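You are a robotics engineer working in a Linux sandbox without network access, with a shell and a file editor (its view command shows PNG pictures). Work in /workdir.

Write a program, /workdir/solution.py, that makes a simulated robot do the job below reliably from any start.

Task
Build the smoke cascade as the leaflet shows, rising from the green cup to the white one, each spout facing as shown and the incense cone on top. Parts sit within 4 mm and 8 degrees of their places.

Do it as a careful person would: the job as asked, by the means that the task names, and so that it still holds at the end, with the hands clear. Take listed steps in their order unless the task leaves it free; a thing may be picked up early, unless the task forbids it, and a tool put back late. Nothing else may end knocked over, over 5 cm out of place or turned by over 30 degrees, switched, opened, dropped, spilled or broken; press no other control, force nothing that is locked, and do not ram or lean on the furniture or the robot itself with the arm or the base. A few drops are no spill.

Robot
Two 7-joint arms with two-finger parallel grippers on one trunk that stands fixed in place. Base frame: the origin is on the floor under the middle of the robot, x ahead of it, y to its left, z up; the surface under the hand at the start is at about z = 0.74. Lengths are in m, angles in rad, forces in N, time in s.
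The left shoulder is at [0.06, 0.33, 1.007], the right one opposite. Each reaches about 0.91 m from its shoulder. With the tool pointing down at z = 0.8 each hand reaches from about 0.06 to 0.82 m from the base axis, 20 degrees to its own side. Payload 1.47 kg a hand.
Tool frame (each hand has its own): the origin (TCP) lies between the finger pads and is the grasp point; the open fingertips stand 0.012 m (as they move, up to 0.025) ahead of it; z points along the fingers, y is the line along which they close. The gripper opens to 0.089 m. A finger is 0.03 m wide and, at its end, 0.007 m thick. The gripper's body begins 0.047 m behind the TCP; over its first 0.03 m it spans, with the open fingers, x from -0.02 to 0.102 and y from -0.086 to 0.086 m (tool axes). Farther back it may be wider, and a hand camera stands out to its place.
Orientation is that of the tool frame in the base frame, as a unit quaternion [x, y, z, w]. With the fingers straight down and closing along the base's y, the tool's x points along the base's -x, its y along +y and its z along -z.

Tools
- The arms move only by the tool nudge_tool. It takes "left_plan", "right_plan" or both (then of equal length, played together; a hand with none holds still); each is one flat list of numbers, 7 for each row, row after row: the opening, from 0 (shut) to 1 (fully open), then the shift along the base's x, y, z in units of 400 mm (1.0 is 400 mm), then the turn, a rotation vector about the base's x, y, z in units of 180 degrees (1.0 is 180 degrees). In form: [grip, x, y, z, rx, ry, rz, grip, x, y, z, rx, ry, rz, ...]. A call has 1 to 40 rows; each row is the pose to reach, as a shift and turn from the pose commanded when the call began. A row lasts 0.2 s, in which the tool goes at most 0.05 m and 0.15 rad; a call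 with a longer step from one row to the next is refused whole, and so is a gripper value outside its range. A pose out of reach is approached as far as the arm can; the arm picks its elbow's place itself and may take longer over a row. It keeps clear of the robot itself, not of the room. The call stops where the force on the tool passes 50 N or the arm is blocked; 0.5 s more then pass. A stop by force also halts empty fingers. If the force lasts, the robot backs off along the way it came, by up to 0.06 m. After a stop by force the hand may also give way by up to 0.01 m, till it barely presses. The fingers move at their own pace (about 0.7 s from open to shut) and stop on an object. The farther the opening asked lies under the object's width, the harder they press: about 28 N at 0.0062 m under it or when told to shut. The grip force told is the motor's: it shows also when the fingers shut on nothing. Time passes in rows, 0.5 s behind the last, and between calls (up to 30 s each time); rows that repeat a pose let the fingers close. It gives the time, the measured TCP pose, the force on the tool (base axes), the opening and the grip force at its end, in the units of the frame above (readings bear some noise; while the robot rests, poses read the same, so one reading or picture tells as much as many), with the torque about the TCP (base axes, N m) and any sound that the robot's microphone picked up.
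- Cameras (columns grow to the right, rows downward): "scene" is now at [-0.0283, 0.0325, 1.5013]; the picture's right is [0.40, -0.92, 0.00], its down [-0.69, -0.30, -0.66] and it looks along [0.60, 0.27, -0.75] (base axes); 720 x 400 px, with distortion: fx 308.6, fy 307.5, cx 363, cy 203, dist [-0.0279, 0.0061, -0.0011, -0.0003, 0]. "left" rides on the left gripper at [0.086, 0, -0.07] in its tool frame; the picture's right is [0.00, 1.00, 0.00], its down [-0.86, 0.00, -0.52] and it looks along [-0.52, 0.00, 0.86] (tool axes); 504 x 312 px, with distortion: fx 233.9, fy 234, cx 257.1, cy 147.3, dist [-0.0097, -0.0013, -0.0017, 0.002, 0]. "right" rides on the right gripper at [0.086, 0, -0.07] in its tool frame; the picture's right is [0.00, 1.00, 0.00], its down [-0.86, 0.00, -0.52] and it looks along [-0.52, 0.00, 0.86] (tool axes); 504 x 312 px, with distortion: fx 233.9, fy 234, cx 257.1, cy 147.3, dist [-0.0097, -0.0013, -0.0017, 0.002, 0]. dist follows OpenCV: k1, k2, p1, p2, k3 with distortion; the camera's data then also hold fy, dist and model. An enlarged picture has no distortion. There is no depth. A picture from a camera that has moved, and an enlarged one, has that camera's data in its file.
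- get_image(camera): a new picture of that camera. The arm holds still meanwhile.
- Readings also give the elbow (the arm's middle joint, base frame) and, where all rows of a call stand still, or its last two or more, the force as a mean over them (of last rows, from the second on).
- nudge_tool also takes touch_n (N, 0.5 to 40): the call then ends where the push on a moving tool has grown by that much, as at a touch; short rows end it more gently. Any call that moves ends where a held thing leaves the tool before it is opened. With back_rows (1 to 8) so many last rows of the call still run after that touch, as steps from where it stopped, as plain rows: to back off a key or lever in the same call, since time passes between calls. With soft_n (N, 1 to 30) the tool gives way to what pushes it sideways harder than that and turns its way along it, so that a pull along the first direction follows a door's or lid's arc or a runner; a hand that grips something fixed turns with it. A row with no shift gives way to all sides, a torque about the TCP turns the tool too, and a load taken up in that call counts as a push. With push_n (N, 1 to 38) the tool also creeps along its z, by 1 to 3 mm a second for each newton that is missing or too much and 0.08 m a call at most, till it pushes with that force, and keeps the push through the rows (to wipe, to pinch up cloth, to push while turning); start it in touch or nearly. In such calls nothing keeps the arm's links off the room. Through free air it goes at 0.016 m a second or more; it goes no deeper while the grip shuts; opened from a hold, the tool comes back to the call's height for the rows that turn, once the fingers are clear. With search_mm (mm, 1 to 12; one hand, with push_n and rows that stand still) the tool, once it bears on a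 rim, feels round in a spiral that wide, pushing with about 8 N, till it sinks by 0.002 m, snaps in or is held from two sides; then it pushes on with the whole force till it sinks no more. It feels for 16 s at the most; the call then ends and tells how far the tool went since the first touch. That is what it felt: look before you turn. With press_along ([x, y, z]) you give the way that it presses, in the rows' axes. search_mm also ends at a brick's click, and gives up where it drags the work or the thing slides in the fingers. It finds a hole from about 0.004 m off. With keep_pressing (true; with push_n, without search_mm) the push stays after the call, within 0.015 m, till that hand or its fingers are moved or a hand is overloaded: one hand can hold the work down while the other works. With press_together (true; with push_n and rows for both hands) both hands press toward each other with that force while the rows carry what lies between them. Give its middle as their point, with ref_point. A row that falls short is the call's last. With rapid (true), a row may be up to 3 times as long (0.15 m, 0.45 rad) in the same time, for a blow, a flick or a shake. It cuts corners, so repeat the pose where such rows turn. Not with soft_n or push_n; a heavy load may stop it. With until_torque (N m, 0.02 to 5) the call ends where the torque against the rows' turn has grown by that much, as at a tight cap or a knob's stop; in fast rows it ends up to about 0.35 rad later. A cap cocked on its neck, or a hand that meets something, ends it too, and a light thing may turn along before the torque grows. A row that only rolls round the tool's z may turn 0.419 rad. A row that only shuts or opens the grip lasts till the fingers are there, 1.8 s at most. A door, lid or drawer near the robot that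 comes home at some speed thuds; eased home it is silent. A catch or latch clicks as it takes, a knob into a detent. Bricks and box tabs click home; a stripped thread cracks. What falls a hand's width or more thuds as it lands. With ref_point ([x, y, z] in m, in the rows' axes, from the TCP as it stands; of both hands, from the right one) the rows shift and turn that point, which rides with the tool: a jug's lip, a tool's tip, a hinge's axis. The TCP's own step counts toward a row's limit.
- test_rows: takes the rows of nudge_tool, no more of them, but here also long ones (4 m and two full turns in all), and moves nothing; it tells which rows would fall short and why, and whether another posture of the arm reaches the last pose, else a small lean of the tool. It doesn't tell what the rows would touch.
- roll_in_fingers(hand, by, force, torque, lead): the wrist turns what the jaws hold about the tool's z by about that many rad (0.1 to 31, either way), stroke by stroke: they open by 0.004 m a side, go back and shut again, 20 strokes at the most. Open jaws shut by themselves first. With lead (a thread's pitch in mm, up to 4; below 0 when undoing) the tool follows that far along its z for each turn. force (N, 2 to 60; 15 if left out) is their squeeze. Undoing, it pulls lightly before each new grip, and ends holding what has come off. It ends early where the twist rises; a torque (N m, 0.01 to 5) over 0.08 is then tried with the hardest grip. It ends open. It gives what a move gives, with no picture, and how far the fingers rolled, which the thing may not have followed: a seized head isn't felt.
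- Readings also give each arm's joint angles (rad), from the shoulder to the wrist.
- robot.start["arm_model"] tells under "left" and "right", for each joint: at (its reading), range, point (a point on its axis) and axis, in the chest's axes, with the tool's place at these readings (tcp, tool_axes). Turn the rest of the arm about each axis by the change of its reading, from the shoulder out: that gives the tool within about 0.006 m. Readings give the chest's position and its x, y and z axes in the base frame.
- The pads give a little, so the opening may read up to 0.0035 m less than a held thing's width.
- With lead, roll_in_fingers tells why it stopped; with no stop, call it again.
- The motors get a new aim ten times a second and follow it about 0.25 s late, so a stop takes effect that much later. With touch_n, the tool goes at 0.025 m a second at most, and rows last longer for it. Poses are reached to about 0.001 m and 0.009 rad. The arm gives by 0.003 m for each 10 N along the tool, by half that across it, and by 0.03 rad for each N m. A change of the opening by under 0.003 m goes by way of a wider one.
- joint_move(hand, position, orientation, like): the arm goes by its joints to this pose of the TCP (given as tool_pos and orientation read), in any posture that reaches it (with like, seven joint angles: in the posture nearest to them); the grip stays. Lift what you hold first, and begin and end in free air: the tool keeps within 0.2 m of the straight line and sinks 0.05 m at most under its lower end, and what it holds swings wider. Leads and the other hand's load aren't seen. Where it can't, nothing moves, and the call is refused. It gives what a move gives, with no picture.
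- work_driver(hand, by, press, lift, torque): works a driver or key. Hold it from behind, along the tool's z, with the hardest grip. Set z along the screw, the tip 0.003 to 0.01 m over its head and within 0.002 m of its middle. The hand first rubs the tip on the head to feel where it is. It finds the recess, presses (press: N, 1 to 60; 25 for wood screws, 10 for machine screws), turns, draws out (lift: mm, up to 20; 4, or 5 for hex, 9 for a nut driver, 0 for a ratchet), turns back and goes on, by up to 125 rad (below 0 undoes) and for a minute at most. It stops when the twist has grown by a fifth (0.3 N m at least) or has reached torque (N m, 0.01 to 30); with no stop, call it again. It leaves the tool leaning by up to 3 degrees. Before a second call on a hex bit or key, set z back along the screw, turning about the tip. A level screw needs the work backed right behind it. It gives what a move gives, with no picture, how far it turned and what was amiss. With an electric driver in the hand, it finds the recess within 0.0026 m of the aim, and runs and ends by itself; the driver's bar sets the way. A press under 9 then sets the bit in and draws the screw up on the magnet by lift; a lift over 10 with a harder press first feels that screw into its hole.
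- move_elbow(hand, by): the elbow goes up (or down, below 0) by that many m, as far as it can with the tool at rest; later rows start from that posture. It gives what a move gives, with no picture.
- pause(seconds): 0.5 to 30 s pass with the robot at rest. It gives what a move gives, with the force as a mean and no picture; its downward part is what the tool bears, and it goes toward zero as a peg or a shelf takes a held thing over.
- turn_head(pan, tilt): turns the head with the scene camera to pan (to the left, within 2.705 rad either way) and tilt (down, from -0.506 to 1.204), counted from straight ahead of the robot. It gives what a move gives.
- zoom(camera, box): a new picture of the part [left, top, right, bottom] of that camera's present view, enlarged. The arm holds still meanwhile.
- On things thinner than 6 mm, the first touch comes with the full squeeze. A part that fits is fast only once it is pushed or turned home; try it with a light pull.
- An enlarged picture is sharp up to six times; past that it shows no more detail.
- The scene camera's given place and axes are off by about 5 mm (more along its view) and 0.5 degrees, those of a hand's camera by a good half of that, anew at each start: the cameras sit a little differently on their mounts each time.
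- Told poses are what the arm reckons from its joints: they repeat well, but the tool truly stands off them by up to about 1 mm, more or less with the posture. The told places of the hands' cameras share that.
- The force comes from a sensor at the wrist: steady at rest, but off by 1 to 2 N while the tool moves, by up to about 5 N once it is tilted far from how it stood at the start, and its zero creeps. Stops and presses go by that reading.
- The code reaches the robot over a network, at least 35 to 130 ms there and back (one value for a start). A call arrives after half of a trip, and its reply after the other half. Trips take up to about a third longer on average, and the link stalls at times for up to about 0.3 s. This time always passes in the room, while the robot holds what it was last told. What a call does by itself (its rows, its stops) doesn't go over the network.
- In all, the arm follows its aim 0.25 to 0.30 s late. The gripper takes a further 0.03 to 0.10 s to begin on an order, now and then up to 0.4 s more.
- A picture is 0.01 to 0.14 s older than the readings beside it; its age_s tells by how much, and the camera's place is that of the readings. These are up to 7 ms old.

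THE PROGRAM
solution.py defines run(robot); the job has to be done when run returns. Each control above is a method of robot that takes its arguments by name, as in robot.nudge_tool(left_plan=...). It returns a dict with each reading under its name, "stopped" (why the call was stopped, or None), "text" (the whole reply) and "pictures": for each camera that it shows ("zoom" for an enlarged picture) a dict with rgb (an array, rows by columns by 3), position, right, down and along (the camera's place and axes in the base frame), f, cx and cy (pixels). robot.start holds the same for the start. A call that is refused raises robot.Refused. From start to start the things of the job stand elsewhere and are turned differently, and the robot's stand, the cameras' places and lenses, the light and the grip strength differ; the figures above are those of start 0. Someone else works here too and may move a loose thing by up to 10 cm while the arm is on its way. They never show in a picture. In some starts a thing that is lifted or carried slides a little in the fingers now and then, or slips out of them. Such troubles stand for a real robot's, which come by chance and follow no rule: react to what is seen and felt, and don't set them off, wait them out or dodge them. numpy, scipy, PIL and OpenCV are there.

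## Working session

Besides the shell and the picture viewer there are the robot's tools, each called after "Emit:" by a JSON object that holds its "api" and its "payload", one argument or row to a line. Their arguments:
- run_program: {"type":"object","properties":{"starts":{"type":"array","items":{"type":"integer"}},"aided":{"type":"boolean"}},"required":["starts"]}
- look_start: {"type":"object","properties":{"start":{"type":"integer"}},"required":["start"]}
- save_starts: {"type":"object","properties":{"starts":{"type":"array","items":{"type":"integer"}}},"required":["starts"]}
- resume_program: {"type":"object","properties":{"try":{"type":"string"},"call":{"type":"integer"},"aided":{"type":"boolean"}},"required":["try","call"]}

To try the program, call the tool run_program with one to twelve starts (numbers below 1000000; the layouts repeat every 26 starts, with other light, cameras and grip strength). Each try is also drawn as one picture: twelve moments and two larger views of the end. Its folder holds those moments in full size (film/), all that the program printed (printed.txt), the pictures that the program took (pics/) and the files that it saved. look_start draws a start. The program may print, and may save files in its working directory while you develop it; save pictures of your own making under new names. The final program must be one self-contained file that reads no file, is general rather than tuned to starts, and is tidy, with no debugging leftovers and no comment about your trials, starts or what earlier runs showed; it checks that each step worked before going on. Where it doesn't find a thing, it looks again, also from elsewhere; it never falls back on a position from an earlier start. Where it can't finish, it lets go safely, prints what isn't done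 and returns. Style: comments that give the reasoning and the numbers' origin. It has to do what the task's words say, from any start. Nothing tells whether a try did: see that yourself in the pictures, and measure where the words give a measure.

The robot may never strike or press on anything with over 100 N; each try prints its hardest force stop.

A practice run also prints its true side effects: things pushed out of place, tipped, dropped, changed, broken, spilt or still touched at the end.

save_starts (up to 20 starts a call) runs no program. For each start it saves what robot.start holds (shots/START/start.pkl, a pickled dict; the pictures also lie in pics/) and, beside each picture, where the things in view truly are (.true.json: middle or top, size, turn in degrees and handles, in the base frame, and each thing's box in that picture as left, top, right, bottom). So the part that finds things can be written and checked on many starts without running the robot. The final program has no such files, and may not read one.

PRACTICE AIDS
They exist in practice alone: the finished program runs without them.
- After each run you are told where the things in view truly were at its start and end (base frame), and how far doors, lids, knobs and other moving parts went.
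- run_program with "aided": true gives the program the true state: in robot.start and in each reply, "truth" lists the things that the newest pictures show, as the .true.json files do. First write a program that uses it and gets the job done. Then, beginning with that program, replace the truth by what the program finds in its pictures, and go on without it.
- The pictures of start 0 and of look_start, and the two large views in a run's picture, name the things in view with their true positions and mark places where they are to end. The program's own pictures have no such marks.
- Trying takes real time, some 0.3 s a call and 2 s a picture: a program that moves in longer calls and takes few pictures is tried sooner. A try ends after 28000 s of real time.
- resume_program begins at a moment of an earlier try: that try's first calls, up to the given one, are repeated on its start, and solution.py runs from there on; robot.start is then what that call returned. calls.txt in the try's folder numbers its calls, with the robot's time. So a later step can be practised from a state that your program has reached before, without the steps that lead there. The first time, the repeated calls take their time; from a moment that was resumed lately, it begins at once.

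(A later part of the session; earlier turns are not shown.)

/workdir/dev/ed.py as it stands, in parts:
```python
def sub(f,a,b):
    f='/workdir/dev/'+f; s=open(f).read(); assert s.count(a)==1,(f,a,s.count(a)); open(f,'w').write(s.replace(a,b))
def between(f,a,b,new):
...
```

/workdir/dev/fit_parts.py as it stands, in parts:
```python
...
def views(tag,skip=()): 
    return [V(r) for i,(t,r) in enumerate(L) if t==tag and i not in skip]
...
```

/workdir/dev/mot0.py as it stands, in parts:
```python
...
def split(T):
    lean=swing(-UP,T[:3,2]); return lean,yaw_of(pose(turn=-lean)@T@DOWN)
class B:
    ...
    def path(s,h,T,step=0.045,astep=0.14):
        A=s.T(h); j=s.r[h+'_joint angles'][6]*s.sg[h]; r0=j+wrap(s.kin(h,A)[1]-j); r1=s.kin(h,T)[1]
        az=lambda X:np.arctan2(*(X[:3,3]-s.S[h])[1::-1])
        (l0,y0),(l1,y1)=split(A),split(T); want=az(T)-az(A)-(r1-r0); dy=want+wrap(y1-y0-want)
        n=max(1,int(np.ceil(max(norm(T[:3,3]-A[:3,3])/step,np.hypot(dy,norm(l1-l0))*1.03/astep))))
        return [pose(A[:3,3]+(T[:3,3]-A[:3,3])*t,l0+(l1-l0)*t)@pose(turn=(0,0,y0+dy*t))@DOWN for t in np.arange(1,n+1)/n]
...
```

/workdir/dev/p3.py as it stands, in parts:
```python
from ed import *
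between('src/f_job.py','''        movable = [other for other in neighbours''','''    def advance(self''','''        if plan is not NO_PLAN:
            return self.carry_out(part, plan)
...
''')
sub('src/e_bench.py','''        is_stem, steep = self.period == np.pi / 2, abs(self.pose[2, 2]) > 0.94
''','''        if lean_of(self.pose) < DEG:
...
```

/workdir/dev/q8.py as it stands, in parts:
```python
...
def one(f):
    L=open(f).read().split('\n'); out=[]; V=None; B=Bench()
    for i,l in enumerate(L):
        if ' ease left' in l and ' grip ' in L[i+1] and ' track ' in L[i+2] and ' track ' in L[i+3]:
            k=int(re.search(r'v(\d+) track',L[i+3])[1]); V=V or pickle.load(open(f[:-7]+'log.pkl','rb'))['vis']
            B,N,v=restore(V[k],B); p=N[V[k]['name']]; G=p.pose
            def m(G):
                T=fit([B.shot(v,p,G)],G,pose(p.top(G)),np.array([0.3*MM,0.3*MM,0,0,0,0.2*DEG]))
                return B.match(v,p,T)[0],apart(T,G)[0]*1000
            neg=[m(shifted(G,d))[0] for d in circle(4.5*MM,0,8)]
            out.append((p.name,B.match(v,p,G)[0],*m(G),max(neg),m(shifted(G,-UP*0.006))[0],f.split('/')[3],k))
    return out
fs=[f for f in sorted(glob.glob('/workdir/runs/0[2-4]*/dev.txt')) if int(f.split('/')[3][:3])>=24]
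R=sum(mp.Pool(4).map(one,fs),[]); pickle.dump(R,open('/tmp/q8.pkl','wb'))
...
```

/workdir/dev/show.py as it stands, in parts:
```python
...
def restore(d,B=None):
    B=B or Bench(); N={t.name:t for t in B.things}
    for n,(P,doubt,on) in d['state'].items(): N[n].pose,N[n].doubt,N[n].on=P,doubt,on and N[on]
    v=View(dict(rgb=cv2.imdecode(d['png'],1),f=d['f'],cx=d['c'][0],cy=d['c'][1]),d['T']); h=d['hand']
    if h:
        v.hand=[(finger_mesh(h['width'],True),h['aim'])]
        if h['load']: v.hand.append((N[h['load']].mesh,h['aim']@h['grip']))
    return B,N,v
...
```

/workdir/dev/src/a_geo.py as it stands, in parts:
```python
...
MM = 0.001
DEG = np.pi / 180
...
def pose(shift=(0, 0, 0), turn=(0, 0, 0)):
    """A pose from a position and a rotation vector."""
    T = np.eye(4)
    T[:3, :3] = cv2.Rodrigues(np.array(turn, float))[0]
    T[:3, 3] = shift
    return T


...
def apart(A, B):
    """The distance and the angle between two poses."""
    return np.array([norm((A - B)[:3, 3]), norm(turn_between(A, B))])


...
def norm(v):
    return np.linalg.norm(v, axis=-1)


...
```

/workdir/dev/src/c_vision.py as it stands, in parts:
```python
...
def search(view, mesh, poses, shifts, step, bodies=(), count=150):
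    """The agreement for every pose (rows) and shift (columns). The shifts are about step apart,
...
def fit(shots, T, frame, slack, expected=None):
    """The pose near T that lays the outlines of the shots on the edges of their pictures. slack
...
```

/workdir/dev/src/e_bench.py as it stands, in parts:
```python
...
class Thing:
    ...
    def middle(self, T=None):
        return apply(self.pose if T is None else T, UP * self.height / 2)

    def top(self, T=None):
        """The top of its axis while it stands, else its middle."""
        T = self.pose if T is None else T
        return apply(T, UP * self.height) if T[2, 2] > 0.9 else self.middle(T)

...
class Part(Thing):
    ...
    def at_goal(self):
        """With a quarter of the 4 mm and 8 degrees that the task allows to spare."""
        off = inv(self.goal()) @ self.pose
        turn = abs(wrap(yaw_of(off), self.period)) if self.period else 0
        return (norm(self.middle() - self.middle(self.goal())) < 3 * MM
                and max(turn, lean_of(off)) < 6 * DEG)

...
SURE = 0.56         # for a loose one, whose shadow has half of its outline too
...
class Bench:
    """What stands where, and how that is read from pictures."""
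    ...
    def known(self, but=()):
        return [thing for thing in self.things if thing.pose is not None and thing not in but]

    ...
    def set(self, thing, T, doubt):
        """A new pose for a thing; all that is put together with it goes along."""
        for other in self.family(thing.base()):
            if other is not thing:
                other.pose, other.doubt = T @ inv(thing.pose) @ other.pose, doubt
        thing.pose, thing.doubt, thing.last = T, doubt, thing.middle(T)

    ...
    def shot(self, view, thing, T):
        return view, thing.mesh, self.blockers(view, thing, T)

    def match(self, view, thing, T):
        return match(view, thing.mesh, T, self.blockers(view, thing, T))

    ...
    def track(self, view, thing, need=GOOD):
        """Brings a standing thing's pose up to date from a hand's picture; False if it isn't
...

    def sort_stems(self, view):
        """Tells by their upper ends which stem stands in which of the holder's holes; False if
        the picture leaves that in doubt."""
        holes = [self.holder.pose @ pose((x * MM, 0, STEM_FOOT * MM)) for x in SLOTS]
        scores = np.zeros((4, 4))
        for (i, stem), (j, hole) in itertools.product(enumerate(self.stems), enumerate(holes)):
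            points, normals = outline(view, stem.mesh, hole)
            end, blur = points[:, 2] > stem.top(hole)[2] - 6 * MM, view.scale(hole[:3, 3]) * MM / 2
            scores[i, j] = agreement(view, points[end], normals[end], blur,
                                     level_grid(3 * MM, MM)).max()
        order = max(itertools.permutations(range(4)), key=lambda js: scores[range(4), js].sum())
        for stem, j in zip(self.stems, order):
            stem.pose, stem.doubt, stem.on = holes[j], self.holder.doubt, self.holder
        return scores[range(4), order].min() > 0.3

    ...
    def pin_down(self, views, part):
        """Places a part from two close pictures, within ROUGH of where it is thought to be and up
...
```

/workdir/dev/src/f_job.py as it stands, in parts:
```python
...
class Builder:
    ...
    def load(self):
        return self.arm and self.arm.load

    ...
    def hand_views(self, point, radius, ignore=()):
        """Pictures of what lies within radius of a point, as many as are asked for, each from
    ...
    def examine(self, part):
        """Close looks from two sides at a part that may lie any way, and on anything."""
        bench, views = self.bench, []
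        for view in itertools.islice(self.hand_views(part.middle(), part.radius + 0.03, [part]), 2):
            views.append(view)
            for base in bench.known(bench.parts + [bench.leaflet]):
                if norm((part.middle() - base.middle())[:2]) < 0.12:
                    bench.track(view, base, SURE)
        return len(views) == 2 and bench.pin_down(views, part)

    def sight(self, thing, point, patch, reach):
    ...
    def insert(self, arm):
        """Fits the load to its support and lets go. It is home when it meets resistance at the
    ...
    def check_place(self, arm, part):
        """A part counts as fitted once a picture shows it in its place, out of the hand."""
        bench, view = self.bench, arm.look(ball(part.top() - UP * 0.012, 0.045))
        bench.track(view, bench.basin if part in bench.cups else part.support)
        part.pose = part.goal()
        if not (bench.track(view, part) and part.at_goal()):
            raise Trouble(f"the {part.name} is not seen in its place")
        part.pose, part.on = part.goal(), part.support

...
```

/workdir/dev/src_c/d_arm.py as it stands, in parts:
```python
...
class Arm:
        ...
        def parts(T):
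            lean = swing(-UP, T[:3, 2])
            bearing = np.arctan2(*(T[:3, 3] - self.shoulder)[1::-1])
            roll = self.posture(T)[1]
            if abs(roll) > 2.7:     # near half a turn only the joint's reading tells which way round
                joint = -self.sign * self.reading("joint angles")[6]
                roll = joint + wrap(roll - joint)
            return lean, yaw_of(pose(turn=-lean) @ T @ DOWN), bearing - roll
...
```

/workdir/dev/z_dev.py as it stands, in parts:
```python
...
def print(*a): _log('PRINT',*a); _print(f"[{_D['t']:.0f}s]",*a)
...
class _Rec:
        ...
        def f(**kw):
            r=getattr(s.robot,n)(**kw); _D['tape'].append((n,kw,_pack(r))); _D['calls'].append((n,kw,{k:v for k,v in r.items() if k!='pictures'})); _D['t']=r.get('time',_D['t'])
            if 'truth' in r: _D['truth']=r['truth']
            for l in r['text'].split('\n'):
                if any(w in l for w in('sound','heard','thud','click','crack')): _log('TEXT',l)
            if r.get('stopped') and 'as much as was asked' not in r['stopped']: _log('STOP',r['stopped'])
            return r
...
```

```bash
cd /workdir/dev; cp -r src src_bak_0725; cat > /tmp/p1.py <<'EOF'
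import sys; sys.path.insert(0,'/workdir/dev')
from ed import *
sub('src/e_bench.py','''    def sort_stems(self, view):''','''    def sits(self, view, part):
        """Whether a picture that has just placed the cascade shows a part at its goal, to 2.5 mm.
        Only nearby edges are tried: a search can take the bevel at a stem's end for the end."""
        goal = part.goal()
        slack = np.array([0.3 * MM, 0.3 * MM, 0, 0, 0, 0.2 * DEG])      # the play in its seat
        T = fit([self.shot(view, part, goal)], goal, pose(part.top(goal)), slack)
        score, share = self.match(view, part, T)
        return score > SURE and share > 0.1 and (apart(T, goal) < (2.5 * MM, 4 * DEG)).all()

    def sort_stems(self, view):''')
sub('src/f_job.py','''        if not (bench.track(view, part) and part.at_goal()):
''','''        if not (bench.sits(view, part) or (bench.track(view, part) and part.at_goal())):
''')
sub('src/f_job.py','''        bench, views = self.bench, []
        for view in itertools.islice(self.hand_views(part.middle(), part.radius + 0.03, [part]), 2):
            views.append(view)
            for base in bench.known(bench.parts + [bench.leaflet]):
                if norm((part.middle() - base.middle())[:2]) < 0.12:
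                    bench.track(view, base, SURE)
        return len(views) == 2 and bench.pin_down(views, part)
''','''        bench, views, seen_at_goal = self.bench, [], 0
        for view in itertools.islice(self.hand_views(part.middle(), part.radius + 0.03, [part]), 2):
            views.append(view)
            for base in bench.known(bench.parts + [bench.leaflet]):
                if norm((part.middle() - base.middle())[:2]) < 0.12:
                    bench.track(view, base, SURE)
            seen_at_goal += part.support.base() is bench.basin and bench.sits(view, part)
        if seen_at_goal == 2:
            bench.set(part, part.goal(), MM)
        return seen_at_goal == 2 or (len(views) == 2 and bench.pin_down(views, part))
''')
EOF
python3 /tmp/p1.py; grep -n "def apart" -A6 src/a_geo.py; ./d.sh 042_start57 | grep -n "v2[5-9] \|v3[0-9] \|Trying\|ease" | head -40
```

```text
71:def apart(A, B):
72-    """The distance and the angle between two poses."""
73-    return np.array([norm((A - B)[:3, 3]), norm(turn_between(A, B))])
74-
75-
76-def swing(a, b):
77-    """The shortest rotation vector that takes direction a to direction b."""
20: 82.0 #49 PRINT Trying again: dropped.
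42: 175.1 #100 v25 track basin T m0.73 sh0.40 d[1.2 -0.3] 0.3 err [0.8 -0.2 1.] 0.2 tt 0
43: 190.6 #115 ease left -0.5 side[-1.7 0.] 19 16 16/3 16/5 16/4 15/3 12 9 7 4 1 -0/2 -0/5
44: 191.6 #117 v26 grip shortest stem w12.0 m0.61 [0. 0.1 -0.1] [-0.2 0.1 0.3] err [-1.1 -0.3 -0.2] -0.1 tt 180
45: 194.7 #120 v27 track basin T m0.68 sh0.31 d[-0.2 0.3] -0.1 
46: 194.7 #120 v28 track shortest stem T m0.76 sh0.77 d[-2.9 -1.4] -0.5 
47: 194.7 #120 PRINT Trying again: the shortest stem is not seen in its place.
49: 197.6 #123 v29 track basin T m0.68 sh0.59 d[-1.1 -0.1] 0.1 
50: 201.8 #125 v30 track basin T m0.81 sh0.24 d[0.7 0.] -0.0 
51: 201.8 #125 v31 pin shortest stem False 4.3s lean12 up9.6 12:0.55 96:0.16 32:0.17 95:0.17 92:0.15 110:0.16 66:0.13 101:0.17 92:0.19
52: 206.9 #127 v33 track shortest stem False m0.42 sh0.88 d[-5.6 10.3] 0.3 
53: 211.1 #129 v34 track shortest stem False m0.44 sh0.75 d[-1.9 -14.3] -24.4 
54: 213.1 #131 v35 find shortest stem T 1.7s lean31 
55: 216.6 #133 v36 track basin T m0.75 sh0.52 d[-0.4 -0.2] -0.1 
56: 220.9 #135 v37 track basin T m0.68 sh0.56 d[0.2 0.5] 0.0 
57: 220.9 #135 v38 pin shortest stem False 3.5s lean55 up19.7 35:0.18 86:0.13 89:0.17 107:0.21 81:0.12 99:0.12 107:0.21 77:0.13 55:0.22
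84: 445.3 #220 PRINT Trying again: the shortest stem is not to be seen.
113: 600.0 #292 PRINT Trying again: the shortest stem is not to be seen.
139: 741.5 #361 PRINT Trying again: the shortest stem is not to be seen.
164: 855.0 #423 PRINT Trying again: the shortest stem is not to be seen.
195: 998.4 #493 PRINT Trying again: the shortest stem is not to be seen.
227:1131.3 #564 ease left 15.6 side[-0.7 0.4] 19 16 16/3 16/3 16/3 16/3 16/3
228:1134.3 #567 ease left -0.4 side[-0. -0.2] -5 -2 0
231:1155.9 #589 ease left -2.3 side[-2.7 -0.1] 20 17 16/2 16/4 15/3 15/4 14/4 14/4 13/4 13/3 13/5 10 8 6 3 1 -2 -2/4
233:1167.2 #601 ease left -0.3 side[-0.6 0.] -22 -20 -17 -15 -12 -9 -7 -4 -2 0
236:1177.6 #612 ease left 15.2 side[-0.7 0.7] 18 15 15/4 15/4 15/4 15/3 15/3
237:1181.6 #616 ease left -0.4 side[-0. -0.1] -6 -4 -2 0
240:1195.1 #630 ease left -2.7 side[-0.7 -0.9] 17 13 13/4 13/5 13/4 9 6 3 -0 -3/2
241:1209.5 #644 ease left -1.6 side[-0.8 -0.] -24 -22 -20 -18 -17 -14 -12 -10 -8 -6 -4 -2 -0 2
244:1220.8 #656 ease left 15.3 side[-0.2 0.3] 19 17 15/3 15/5 15/4 15/5 15/4 15/4
245:1224.9 #660 ease left -1.3 side[-0.2 -0.1] -6 -3 -1 1
248:1240.5 #676 ease left -2.7 side[-0.2 -0.3] 19 16 13 12/4 12/4 12/5 9/2 7 4 1 -1 -3/2
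249:1253.4 #688 ease left -0.5 side[-1.4 -0.1] -23 -21 -19 -17/2 -15 -13 -11 -9 -6 -4 -1 0
```

```bash
cd /workdir/dev; cat z_dev.py | head -120; cat replay.py
```

```text
# ================================================================ development only
import pickle,time,traceback
np.set_printoptions(precision=1,suppress=True,linewidth=220)
_D={'txt':[],'calls':[],'vis':[],'truth':[],'states':{},'t':0,'b':None}
def _log(*a): _D['txt'].append(f"{_D['t']:6.1f} #{len(_D['calls'])} "+' '.join(str(x) for x in a))
def _six(T): return np.r_[T[:3,3]*1000,turn_between(np.eye(4),T)/DEG]
_print=print
def print(*a): _log('PRINT',*a); _print(f"[{_D['t']:.0f}s]",*a)
def _pack(r): return {**r,'pictures':{k:{**v,'rgb':cv2.imencode('.png',v['rgb'])[1]} for k,v in r.get('pictures',{}).items()}}
class _Rec:
    def __init__(s,robot): _D['tape']=[_pack(robot.start)]; s.robot=robot; s.start=robot.start; s.Refused=robot.Refused
    def __getattr__(s,n):
        def f(**kw):
            r=getattr(s.robot,n)(**kw); _D['tape'].append((n,kw,_pack(r))); _D['calls'].append((n,kw,{k:v for k,v in r.items() if k!='pictures'})); _D['t']=r.get('time',_D['t'])
            if 'truth' in r: _D['truth']=r['truth']
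            for l in r['text'].split('\n'):
                if any(w in l for w in('sound','heard','thud','click','crack')): _log('TEXT',l)
            if r.get('stopped') and 'as much as was asked' not in r['stopped']: _log('STOP',r['stopped'])
            return r
        return f
def _true(t,T):
    for x in _D['truth']:
        if x['name'].replace(' spouted','').replace('black ','').replace('brass cone ','')==t.name and norm(np.array(x['centre'])-t.middle(T))<0.15:
            if t.name=='leaflet': return ''
            return f"err {(apply(T,t.corners.mean(0))-x['centre'])*1000} {wrap(yaw_of(T)-x['yaw']*DEG,t.period or 1e-9)/DEG:.1f} truetilt {x['tilt']}"
    return ''
def _snap(kind,view,name,extra=None):
    B=_D['b'].bench; a=_D['b'].arm
    _D['vis'].append(dict(kind=kind,name=name,png=cv2.imencode('.png',view.rgb.astype(np.uint8))[1],T=view.T,f=view.f,c=view.centre,t=_D['t'],
        state={t.name:(t.pose,t.doubt,t.on and t.on.name) for t in B.things},hand=view.hand and dict(width=a.width(),aim=a.aim,load=a.load and a.load.name,grip=a.grip),truth=_D['truth'],extra=extra))
    return _D['vis'][-1]
def _wrap(cls,name):
    def deco(g):
        f=getattr(cls,name); setattr(cls,name,lambda *a,**k:g(f,*a,**k))
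    return deco
@_wrap(Bench,'settle')
def _(f,*a): _D['settle']=f(*a); return _D['settle']
@_wrap(Bench,'track')
def _(f,s,view,t,*a):
    d=_snap('track',view,t.name); P=t.pose; r=f(s,view,t,*a); T,sc,sh=_D['settle']; d['out']=t.pose if r else T
    _log(f"v{len(_D['vis'])-1} track {t.name} {r} m{sc:.2f} sh{sh:.2f} d{(t.top(d['out'])-t.top(P))[:2]*1000} {turn_between(P,d['out'])[2]/DEG:.1f}",_true(t,d['out'])); return r
@_wrap(Bench,'find')
def _(f,s,views,t,c,reach,*k):
    ds=[_snap('find',v,t.name,(c,reach)) for v in views] if k or t.name in('basin','leaflet','stem holder') else []
    t0=time.time(); r=f(s,views,t,c,reach,*k)
    for d in ds: d['out']=t.pose if r else None
    _log(f"v{len(_D['vis'])-1} find {t.name} {r} {time.time()-t0:.1f}s",f"lean{lean_of(t.pose)/DEG:.0f} "+_true(t,t.pose) if r else ''); return r
@_wrap(Bench,'tumble')
def _(f,*a): r=f(*a); _D.setdefault('tumbles',[]).append(r); return r
@_wrap(Bench,'pin_down')
def _(f,s,views,t):
    ds=[_snap('pin',v,t.name) for v in views]; t0=time.time(); _D['tumbles']=[]; r=f(s,views,t); T=t.pose if r else max(_D['tumbles'],key=lambda x:x[1])[0]
    for d in ds: d['out']=T
    _log(f"v{len(_D['vis'])-2} pin {t.name} {r} {time.time()-t0:.1f}s lean{lean_of(T)/DEG:.0f} up{(T-t.laid(T))[2,3]*1000:.1f}",_true(t,T),' '.join(f'{lean_of(P)/DEG:.0f}:{m:.2f}' for P,m in _D['tumbles'])); return r
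@_wrap(Builder,'check_grip')
def _(f,s,arm,view,**k):
    d=_snap('grip',view,arm.load.name); G=arm.grip; d['out']=arm.aim@G; f(s,arm,view,**k); d['out']=arm.aim@arm.grip; p=arm.load
    _log(f"v{len(_D['vis'])-1} grip {p.name} w{arm.width()*1000:.1f} m{match(view,p.mesh,d['out'],view.hand[:-1])[0]:.2f} foot(tool){(arm.grip-G)[:3,3]*1000} {turn_between(G,arm.grip)/DEG}",_true(p,d['out']))
def _plan(f,s,p,*a):
    t0=time.time(); r=f(s,p,*a)
    if r is NO_PLAN: _log('PLAN',p.name,'NONE',f"{time.time()-t0:.1f}s"); return r
    T=r.start@r.hold; tl=lambda T:round(np.arcsin(-T[2,0])/DEG)
    _log(f"PLAN {p.name} {r.arm.side} c{r.cost:.1f} w{r.width*1000:.0f} tilt{tl(T)} post{np.array(r.arm.posture(T))*[1000,1]}",'' if r.place is None else f"-> {r.place[:2,3]*1000} tilt{tl(r.place@r.hold)} lean{lean_of(r.place)/DEG:.0f}",f"{time.time()-t0:.1f}s"); return r
_wrap(Builder,'plan')(_plan); _wrap(Builder,'plan_turn')(_plan)
@_wrap(Bench,'in_place')
def _(f,s,views,p):
    r=f(s,views,p); m,h=np.array([match(v,p.mesh,p.pose,s.blockers(v,p,p.pose)) for v in views]).T
    _log('AUDIT',len(views),p.name,r,f"{m@h/(h.sum()+1e-9):.2f}/{h.sum():.1f}"); return r
@_wrap(Arm,'lower')
def _(f,s,depth,force):
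    r=f(s,depth,force); _log(f"lower {depth*1000:.1f} left {r*1000:.1f} F{s.reading('wrist_force')} {'touch' if s.reply['stopped'] else ''} side{s.aim[:3,:2].T@(s.measured()-s.aim)[:3,3]*1000}"); return r
@_wrap(Arm,'ease')
def _(f,s,h,zero):
    n=len(_D['calls']); A=s.aim; r=f(s,h,zero); C=[c[2] for c in _D['calls'][n:]]
    _log(f"ease left {r*1000:.1f} side{A[:3,:2].T@(s.aim-A)[:3,3]*1000}",' '.join(f"{(c[s.side+'_tool_pos'][2]+s.offset[2]-h)*1000:.0f}"+(f"/{norm(c[s.side+'_wrist_force']-zero):.0f}" if norm(c[s.side+'_wrist_force']-zero)>1.5 else '') for c in C)); return r
def _state(b):
    return dict(things={t.name:(t.pose,t.doubt,t.on and t.on.name,t.last) for t in b.bench.things},spots=b.spots,origins={p.name:p.origin for p in b.bench.parts},arm=b.arm and b.arm.side,
        arms=[dict(mount=a.mount,offset=a.offset,aim=a.aim,opening=a.opening,grip=a.grip,reply={k:v for k,v in a.reply.items() if k!='pictures'},load=a.load and a.load.name) for a in b.arms],
        cams={k:{**v,'rgb':np.zeros(v['rgb'].shape,bool)} for k,v in b.robot.start['pictures'].items()})
@_wrap(Builder,'recover')
def _(f,s,*a,**k): _D['states'][len(_D['calls'])]=_state(s); _log('STATE'); return f(s,*a,**k)
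@_wrap(Builder,'advance')
def _(f,s,*a): _D['states'][len(_D['calls'])]=_state(s); return f(s,*a)
@_wrap(Arm,'move')
def _(f,s,T,*a,**k):
    try: f(s,T,*a,**k)
    except Trouble: _log('MOVEFAIL',_six(T),_six(s.aim),s.reading('joint angles'),s.posture(T)); raise
    if norm(np.array(s.reading('wrist_force')))>8: _log('FORCE',s.reading('wrist_force'))
@_wrap(Arm,'calibrate')
def _(f,s): r=f(s); _log('calib',s.side,r,_six(inv(MOUNT)@s.mount)); return r
def _tb(f,s,*a):
    try: return f(s,*a)
    except (Trouble,StopIteration): raise
    except Exception: _log(traceback.format_exc()); _print(traceback.format_exc()[-600:]); raise
for _n in('survey','build'): _wrap(Builder,_n)(_tb)
@_wrap(Builder,'__init__')
def _(f,s,robot): _D['b']=s; f(s,robot)
_run=run
def run(robot):
    t0=time.time()
    try: _run(_Rec(robot))
    except Exception: _log(traceback.format_exc()); _print(traceback.format_exc()[-600:])
    finally:
        _log('real',round(time.time()-t0)); open('dev.txt','w').write('\n'.join(_D['txt'])+'\n'); pickle.dump({k:_D[k] for k in('calls','vis','states')},open('log.pkl','wb')); pickle.dump(_D['tape'],open('tape.pkl','wb'))
@_wrap(Builder,'drag')
def _(f,s,p,arm,T,sh): _log('PLAN drag',p.name,arm.side,sh*1000); return f(s,p,arm,T,sh)
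# replay.py RUN_start.. [xN.py] : feeds the recorded replies to the present source and compares the calls
import sys,glob,pickle,time,os
os.environ.setdefault('OMP_NUM_THREADS','1')
import numpy as np, cv2
class Diverged(BaseException): pass
def unpack(r): return {**r,'pictures':{k:{**v,'rgb':cv2.imdecode(v['rgb'],1)} for k,v in r['pictures'].items()}}
class Robot:
    class Refused(Exception): pass
    def __init__(s,tape): s.start=unpack(tape[0]); s.tape=tape; s.i=0; s.worst=0
    def __getattr__(s,n):
        def f(**kw):
            s.i+=1
            if s.i>=len(s.tape): raise Diverged('tape ended')
            m,k,r=s.tape[s.i]
            if m!=n or k.keys()!=kw.keys(): raise Diverged(f'call {s.i}: {n} {list(kw)} vs {m} {list(k)}')
            for a in k:
                if isinstance(k[a],str): d=k[a]!=kw[a]
                elif np.shape(k[a])!=np.shape(kw[a]): d=1e9
                else: d=np.abs(np.array(k[a],float)-kw[a]).max()/(1000 if a=='box' else 1)
                s.worst=max(s.worst,d)
                if d>1e-3: raise Diverged(f'call {s.i}: {n} {a} differs by {d}')
            return unpack(r)
        return f
extra=[a for a in sys.argv[1:] if a.endswith('.py')]
for run in [a for a in sys.argv[1:] if a not in extra]:
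    G={'__name__':'sol'}
    files=sorted(glob.glob('/workdir/dev/src/[a-y]_*.py'))+(['/workdir/dev/z_dev.py']+extra if extra else [])
    exec(compile(''.join(open(f).read() for f in files),'solution','exec'),G)
    R=Robot(pickle.load(open(f'/workdir/runs/{run}/tape.pkl','rb'))); t0=time.time(); os.chdir('/tmp')
    try: G['run'](R); print(run,'SAME' if R.i==len(R.tape)-1 else 'ENDED EARLY',R.i,f'{R.worst:.1e}',round(time.time()-t0))
    except Diverged as e: print(run,'DIVERGED',e,f'{R.worst:.1e}')
```

```bash
cd /workdir/dev; cat > q9.py <<'EOF'
from show import *
import re,multiprocessing as mp
def one(f):
    L=open(f).read().split('\n'); out=[]; V=None; B=Bench()
    for i,l in enumerate(L):
        if ' ease left' in l and ' grip ' in L[i+1] and ' track ' in L[i+2] and ' track ' in L[i+3]:
            k=int(re.search(r'v(\d+) track',L[i+3])[1]); V=V or pickle.load(open(f[:-7]+'log.pkl','rb'))['vis']
            B,N,v=restore(V[k],B); p=N[V[k]['name']]
            pos=B.sits(v,p)
            # negative: the next part, which is not there yet, in the same picture
            j=B.parts.index(p); neg=None
            if j+1<len(B.parts):
                p.pose,p.on=p.goal(),p.support; q=B.parts[j+1]
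                if q.pose is not None: neg=B.sits(v,q)
            out.append((p.name,pos,neg,f.split('/')[3],k))
    return out
fs=[f for f in sorted(glob.glob('/workdir/runs/0[2-4]*/dev.txt')) if int(f.split('/')[3][:3])>=24]
R=sum(mp.Pool(4).map(one,fs),[])
print(len(R),'pos fails',[r for r in R if not r[1]]); print('false pos',[r for r in R if r[2]])
V=load('042_start57')['vis']
for k in (28,29,30):
    B,N,v=restore(V[k]); p=N['green stem']
    if k!=28: print(B.track(v,B.basin,SURE))
    print(k,B.sits(v,p))
EOF
grep -n "^TIERS" -B3 -A8 src/b_models.py; sed -i "s/N\['green stem'\]/B.parts[0]/" q9.py; time python3 q9.py
```

```text
19-# the cup and its radius, and the way its spout faces in that frame. Each of the upper three spouts
20-# points at the cup below it.
21-Tier = collections.namedtuple("Tier", "stem length socket cup radius spout")
22:TIERS = (Tier("shortest", 50, (44, -18), "green", 29.0, -90 * DEG),
23-         Tier("short", 74, (0, -18), "yellow", 27.2, 0.0),
24-         Tier("long", 98, (0, 26), "blue", 25.4, -90 * DEG),
25-         Tier("longest", 122, (-44, 26), "white", 23.6, 0.0))
26-
27-
28-def basin_mesh():
29-    """A dish with four round sockets, each with a square hole that widens at its mouth."""
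30-    dish = lathe([(0, 0), (80, 0), (84, 8), (87, 18.5), (86.4, 19.9), (85, 20.5), (83.6, 19.9),
383 pos fails [('green cup', np.False_, np.False_, '027_start53', 42), ('shortest stem', np.False_, np.False_, '028_start27', 29), ('green cup', np.False_, np.False_, '028_start30', 45), ('long stem', np.False_, np.False_, '028_start30', 90), ('long stem', np.False_, np.False_, '028_start30', 159), ('green cup', np.False_, np.False_, '034_start53', 24), ('green cup', np.False_, np.False_, '035_start38', 28), ('yellow cup', np.False_, np.False_, '035_start38', 41), ('green cup', np.False_, np.False_, '035_start42', 28)]
false pos []
28 True
True
29 True
True
30 True
real	2m35.293s
user	5m0.969s
sys	0m4.571s
```

```bash
cd /workdir/dev; cat src/a_geo.py src/b_models.py
```

```text
"""Builds the smoke cascade: four stems and cups in the basin, then the collar and the cone.

The cameras give no depth, but each thing has a known shape and rests on a known level. So it is
found by laying the outline of its model on the edges of a picture: roughly from the head, then
to a millimetre or two from the hand that is to work there. A part is looked at before it is
taken, between the fingers and after it is let go, and it is felt home by the force at the wrist.
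What has been moved or dropped is sought, stood up if need be, and fitted anew.

Lengths are in m and angles in rad, unless they are marked otherwise. A pose is a 4 x 4 matrix.
A thing's own frame has its origin under its middle, on the face that it stands on, and z up.
"""

import collections
import contextlib
import copy
import itertools
import operator

import cv2
import numpy as np
from scipy.spatial import cKDTree
from scipy.spatial.transform import Rotation

MM = 0.001
DEG = np.pi / 180
UP = np.array([0.0, 0.0, 1.0])
first, second = operator.itemgetter(0), operator.itemgetter(1)


# ---------------------------------------------------------------- poses

def pose(shift=(0, 0, 0), turn=(0, 0, 0)):
    """A pose from a position and a rotation vector."""
    T = np.eye(4)
    T[:3, :3] = cv2.Rodrigues(np.array(turn, float))[0]
    T[:3, 3] = shift
    return T


def upright(x, y, z, yaw=0.0):
    return pose((x, y, z), (0, 0, yaw))


def inv(T):
    back = np.eye(4)
    back[:3, :3] = T[:3, :3].T
    back[:3, 3] = -T[:3, :3].T @ T[:3, 3]
    return back


def apply(T, points):
    return np.asarray(points) @ T[:3, :3].T + T[:3, 3]


def shifted(T, by):
    T = T.copy()
    T[:3, 3] += by
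    return T


def turned(T, turn, about):
    """T turned by a rotation vector about a point, both in the base frame."""
    return pose(about, turn) @ pose(-np.asarray(about)) @ T


def turn_between(A, B):
    """The rotation vector, in base axes, that takes A's orientation to B's."""
    return Rotation.from_matrix(B[:3, :3] @ A[:3, :3].T).as_rotvec()


def apart(A, B):
    """The distance and the angle between two poses."""
    return np.array([norm((A - B)[:3, 3]), norm(turn_between(A, B))])


def swing(a, b):
    """The shortest rotation vector that takes direction a to direction b."""
    axis = np.cross(a, b)
    return unit(axis) * np.arctan2(norm(axis), np.dot(a, b))


def yaw_of(T):
    return np.arctan2(T[1, 0] - T[0, 1], T[0, 0] + T[1, 1])


def lean_of(T):
    return np.arccos(np.clip(T[2, 2], -1, 1))


def stands(T):
    return lean_of(T) < DEG


def wrap(angle, period=2 * np.pi):
    return (angle + period / 2) % period - period / 2


def norm(v):
    return np.linalg.norm(v, axis=-1)


def unit(v):
    return v / np.maximum(norm(v), 1e-12)[..., None]


def grid(*axes):
    return np.stack(np.meshgrid(*axes, indexing="ij"), -1).reshape(-1, len(axes))


def level_grid(reach, step):
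    steps = np.arange(-round(reach / step), round(reach / step) + 1) * step
    return grid(steps, steps, [0.0])


def ball(centre, radius):
    """Six points that span a ball."""
    return centre + np.vstack([np.eye(3), -np.eye(3)]) * radius


# ---------------------------------------------------------------- meshes

class Mesh:
    """Skins stretched over stacks of rings, and lines drawn on them (all given in mm). An edge
    whose faces meet at more than sharp degrees is a crease, which shows from every side."""

    def __init__(self, stacks, lines=(), sharp=60):
        vertices, faces, count = [], [], 0
        for stack in stacks:
            stack = np.array(stack, float)
            index = count + np.arange(stack[..., 0].size).reshape(stack.shape[:2])
            a, b = index[:-1], np.roll(index, -1, 1)[:-1]
            d, c = index[1:], np.roll(index, -1, 1)[1:]
            faces += [np.stack(t, -1).reshape(-1, 3) for t in ((a, b, c), (a, c, d))]
            vertices.append(stack.reshape(-1, 3))
            count += index.size
        lines = np.array(lines, float).reshape(-1, 3)
        self.V = np.vstack(vertices + [lines]) * MM
        self.F = np.vstack(faces)
        self.lines = count + np.arange(len(lines)).reshape(-1, 2)
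        corners = self.V[self.F]
        cross = np.cross(corners[:, 1] - corners[:, 0], corners[:, 2] - corners[:, 0])
        self.normal = cross / np.maximum(norm(cross), 1e-30)[:, None]
        self.centre = corners.mean(1)
        # After sorting, the two faces that share an edge follow each other.
        ends = np.sort(self.F[:, [0, 1, 1, 2, 2, 0]].reshape(-1, 2), 1)
        order = np.lexsort(ends.T)
        pair = np.flatnonzero((ends[order[1:]] == ends[order[:-1]]).all(1))
        self.edges = ends[order[pair]]
        self.sides = np.stack([order[pair] // 3, order[pair + 1] // 3], 1)
        self.crease = self.normal[self.sides].prod(1).sum(1) < np.cos(sharp * DEG)

    def moved(self, T):
        mesh = copy.copy(self)
        mesh.V, mesh.centre = apply(T, self.V), apply(T, self.centre)
        mesh.normal = self.normal @ T[:3, :3].T
        return mesh

    def facing(self, eye):
        return ((eye - self.centre) * self.normal).sum(1) > 0

    def hides(self, eye, points):
        """Which of the points this mesh covers as seen from eye (all in its own frame). A face
        has to be 0.4 mm nearer than a point, so that it doesn't hide its own edges."""
        front = self.facing(eye)
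        a, b, c = (self.V[self.F[front, k]] - eye for k in range(3))
        rays = points - eye
        hit = np.ones((len(rays), len(a)), bool)
        for p, q in ((a, b), (b, c), (c, a)):
            hit &= rays @ np.cross(p, q).T <= 0
        ray, face = np.nonzero(hit)
        normal = self.normal[front][face]
        share = (normal * a[face]).sum(1) / ((normal * rays[ray]).sum(1) - 1e-15)
        hidden = np.zeros(len(rays), bool)
        hidden[ray[(share > 0) & ((1 - share) * norm(rays[ray]) > 0.4 * MM)]] = True
        return hidden

    def cloud(self, spacing):
        """Points about spacing apart on the skin, the face that it stands on left out."""
        faces = self.V[self.F[self.centre[:, 2] > 0.1 * MM]]
        cuts = np.ceil(norm(faces - np.roll(faces, 1, 1)).max(1) / spacing).astype(int)
        points = []
        for n in np.unique(cuts):
            shares = np.array([(i, j, n - i - j) for i in range(n + 1) for j in range(n + 1 - i)])
            points.append((shares / n @ faces[cuts == n]).reshape(-1, 3))
        points = np.vstack(points)
        return points[np.unique(np.round(points / spacing), axis=0, return_index=True)[1]]


def circle(radius, z, n=32, x=0.0, y=0.0, lobes=0.0):
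    """A ring; lobes is the depth of the eight scallops of a cup's rim, as a share of radius."""
    a = np.arange(n) * 2 * np.pi / n
    r = max(radius, 0.01) * (1 - lobes * (1 - np.cos(8 * a)) / 2)
    return np.stack([x + r * np.cos(a), y + r * np.sin(a), np.full(n, float(z))], 1)


def square(half, z, n=32, x=0.0, y=0.0):
    ring = circle(1, 0, n)
    return ring / np.abs(ring).max(1, keepdims=True) * half + [x, y, z]


def oblong(a, b, z, cut=0.01, steps=2):
    """A ring of half sides a and b whose corners are cut, or with more steps rounded."""
    t = (np.arange(4)[:, None] + np.linspace(0, 1, steps)).ravel() * np.pi / 2
    sx, sy = np.repeat([1, -1, -1, 1], steps), np.repeat([1, 1, -1, -1], steps)
    return np.stack([sx * (a - cut) + cut * np.cos(t), sy * (b - cut) + cut * np.sin(t),
                     np.full(len(t), float(z))], 1)


def capped(rings):
    """A stack of rings with both ends closed."""
    def shrunk(ring):
        return ring.mean(0) + (ring - ring.mean(0)) * 1e-3

    rings = [np.array(ring, float) for ring in rings]
    return [shrunk(rings[0])] + rings + [shrunk(rings[-1])]


def block(x0, x1, y0, y1, z0, z1):
    return capped([[(x0, y0, z), (x1, y0, z), (x1, y1, z), (x0, y1, z)] for z in (z0, z1)])


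def lathe(profile, n=32):
    """The stack of a round body, from its profile as (radius, height)."""
    return [circle(r, z, n) for r, z in profile]


def loop(points):
    return list(zip(points, np.roll(points, -1, 0)))


# ---------------------------------------------------------------- the kit

TABLE = 0.74                    # the height of the work surface, from the robot's description

# All sizes of the kit are in mm, measured in enlarged pictures of it.
STEM_FOOT = 8.0                 # a stem's foot over the table, in the holder as in the basin
BASIN_FLOOR = 4.0
SOCKET_TOP = 28.0               # the mouths of the basin's sockets
CUP_DEPTH = 11.0                # how far a stem enters a cup's foot
CUP_RIM = 32.3
COLLAR_SEAT = 18.0              # where the collar's foot rests in the white cup
COLLAR_TOP = 27.3
POCKET_FLOOR = 21.3             # where the cone's foot rests in the collar
SLOTS = (-69, -23, 23, 69)      # the holes along the holder

# The leaflet's steps, lowest tier first: the stem and its length, its socket in the basin's frame,
# the cup and its radius, and the way its spout faces in that frame. Each of the upper three spouts
# points at the cup below it.
Tier = collections.namedtuple("Tier", "stem length socket cup radius spout")
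TIERS = (Tier("shortest", 50, (44, -18), "green", 29.0, -90 * DEG),
         Tier("short", 74, (0, -18), "yellow", 27.2, 0.0),
         Tier("long", 98, (0, 26), "blue", 25.4, -90 * DEG),
         Tier("longest", 122, (-44, 26), "white", 23.6, 0.0))


def basin_mesh():
    """A dish with four round sockets, each with a square hole that widens at its mouth."""
    dish = lathe([(0, 0), (80, 0), (84, 8), (87, 18.5), (86.4, 19.9), (85, 20.5), (83.6, 19.9),
                  (83, 18.5), (78, 8), (72, BASIN_FLOOR), (0, BASIN_FLOOR)], 48)
    sockets = [[circle(16, BASIN_FLOOR, 32, x, y), circle(14.15, SOCKET_TOP, 32, x, y),
                square(8, SOCKET_TOP, 32, x, y), square(6.2, SOCKET_TOP - 2, 32, x, y),
                square(6.2, STEM_FOOT, 32, x, y)] for x, y in (tier.socket for tier in TIERS)]
    return Mesh([dish] + sockets, sharp=40)


def holder_mesh():
    """A wooden block with the mouths of its four holes drawn on top."""
    mouths = [line for x in SLOTS for line in loop(oblong(8, 8, 24.01)[::2] + [x, 0, 0])]
    return Mesh([block(-95, 95, -25, 25, 0, 24)], mouths)


def leaflet_mesh():
    """A 420 x 300 board that leans back by 30 degrees, with the frames of its pictures."""
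    def on_board(y, up, out=0.0):
        return np.array([up * 0.5 - out * 0.866, y, up * 0.866 + out * 0.5 + 3])

    corners = (-210, 0), (-210, 300), (210, 300), (210, 0)
    board = capped([[on_board(y, up, out) for y, up in corners] for out in (-4, 0)])
    frames = [(on_board(-200, up, 0.1), on_board(200, up, 0.1)) for up in (95, 182.5, 271)]
    return Mesh([board], frames)


def stem_mesh(length):
    """A bar 12 mm square, with all edges bevelled by 1.2 mm."""
    rings = (oblong(4.8, 4.8, 0), oblong(6, 6, 1.2, 1.2),
             oblong(6, 6, length - 1.2, 1.2), oblong(4.8, 4.8, length))
    return Mesh([capped(rings)], loop(rings[1]) + loop(rings[2]))


def cup_mesh(R):
    """A scalloped bowl of radius R on a foot with a square hole; its spout points along x."""
    def gutter(x, half, low, high):
        side = [(half, low), (half, high), (half - 2.5, high), (half - 2.5, low + 1.9)]
        return [(x, y, z) for y, z in side] + [(x, -y, z) for y, z in side[::-1]]

    n = 48
    foot = [circle(0, CUP_DEPTH, n), square(6.2, CUP_DEPTH, n), square(6.2, 2, n),
            square(8, 0, n), circle(13.1, 0, n), circle(13.1, 12, n)]
    # Radius, height and the share of the scallops' depth: up the outside and down the inside.
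    wall = [(R - 3.5, 19.3, 0.4), (R - 0.3, 24, 0.83), (R, CUP_RIM - 1.1, 1),
            (R - 0.33, CUP_RIM - 0.33, 1), (R - 1.1, CUP_RIM, 1), (R - 1.9, CUP_RIM, 1),
            (R - 2.67, CUP_RIM - 0.33, 1), (R - 3, CUP_RIM - 1.1, 1), (R - 4, 25, 0.6),
            (R - 8, 20, 0), (0, 16, 0)]
    bowl = [circle(r, z, n, lobes=0.07 * share) for r, z, share in wall]
    spout = capped([gutter(R - 3, 6.5, 21.5, 31.35), gutter(R + 11, 5.05, 21.25, 25.2)])
    return Mesh([foot + bowl, spout])


def collar_mesh():
    """A waisted brass sleeve with the cone's pocket on top."""
    return Mesh([lathe([(0, 0), (11.2, 0), (11.2, 2.4), (9.85, 4.2), (9.85, 12.2), (12.05, 15.1),
                        (12.05, COLLAR_TOP), (9.4, COLLAR_TOP), (8.25, COLLAR_TOP - 1.3),
                        (8.25, POCKET_FLOOR), (2.95, POCKET_FLOOR), (2.95, 1)])], sharp=45)


def cone_mesh():
    return Mesh([lathe([(0, 0), (7.53, 0), (7.53, 17.2), (5.5, 27.5), (1.2, 36.6), (0, 36.6)])])


def fingertip(width):
    """How far ahead of the TCP the fingers end. They swing on links 55 mm long, which gives
    the 12 to 25 mm of the robot's description."""
    return np.sqrt(0.055 ** 2 - (width / 2 - 0.009) ** 2) - 0.0305


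def finger_mesh(width, linkage=False):
    """Both fingers in the tool frame, as the hand's camera shows them: the pad, its plate, the
    bar that backs it and, where it only matters what they hide, a block for the linkage."""
    def plate(half, z0, z1, y0, y1, corner):
        x, z, _ = oblong(half, (z1 - z0) / 2, 0, corner, 5).T
        return capped([np.stack([x, np.full(len(x), y), (z0 + z1) / 2 - z], 1) for y in (y0, y1)])

    face, tip = width / 2 / MM, fingertip(width) / MM
    finger = [plate(15.3, tip - 38, tip - 1, face + 0.08, face + 2, 5),
              plate(15.35, tip - 40, tip, face + 2, face + 6.9, 3.5),
              plate(7.4, tip - 50, tip - 8.2, face + 6.9, face + 13.8, 5.5)]
    if linkage:
        finger.append(block(-15, 15, face + 3, face + 45, -80, tip - 34))
    return Mesh(finger + [np.array(stack) * [-1, -1, 1] for stack in finger])
```

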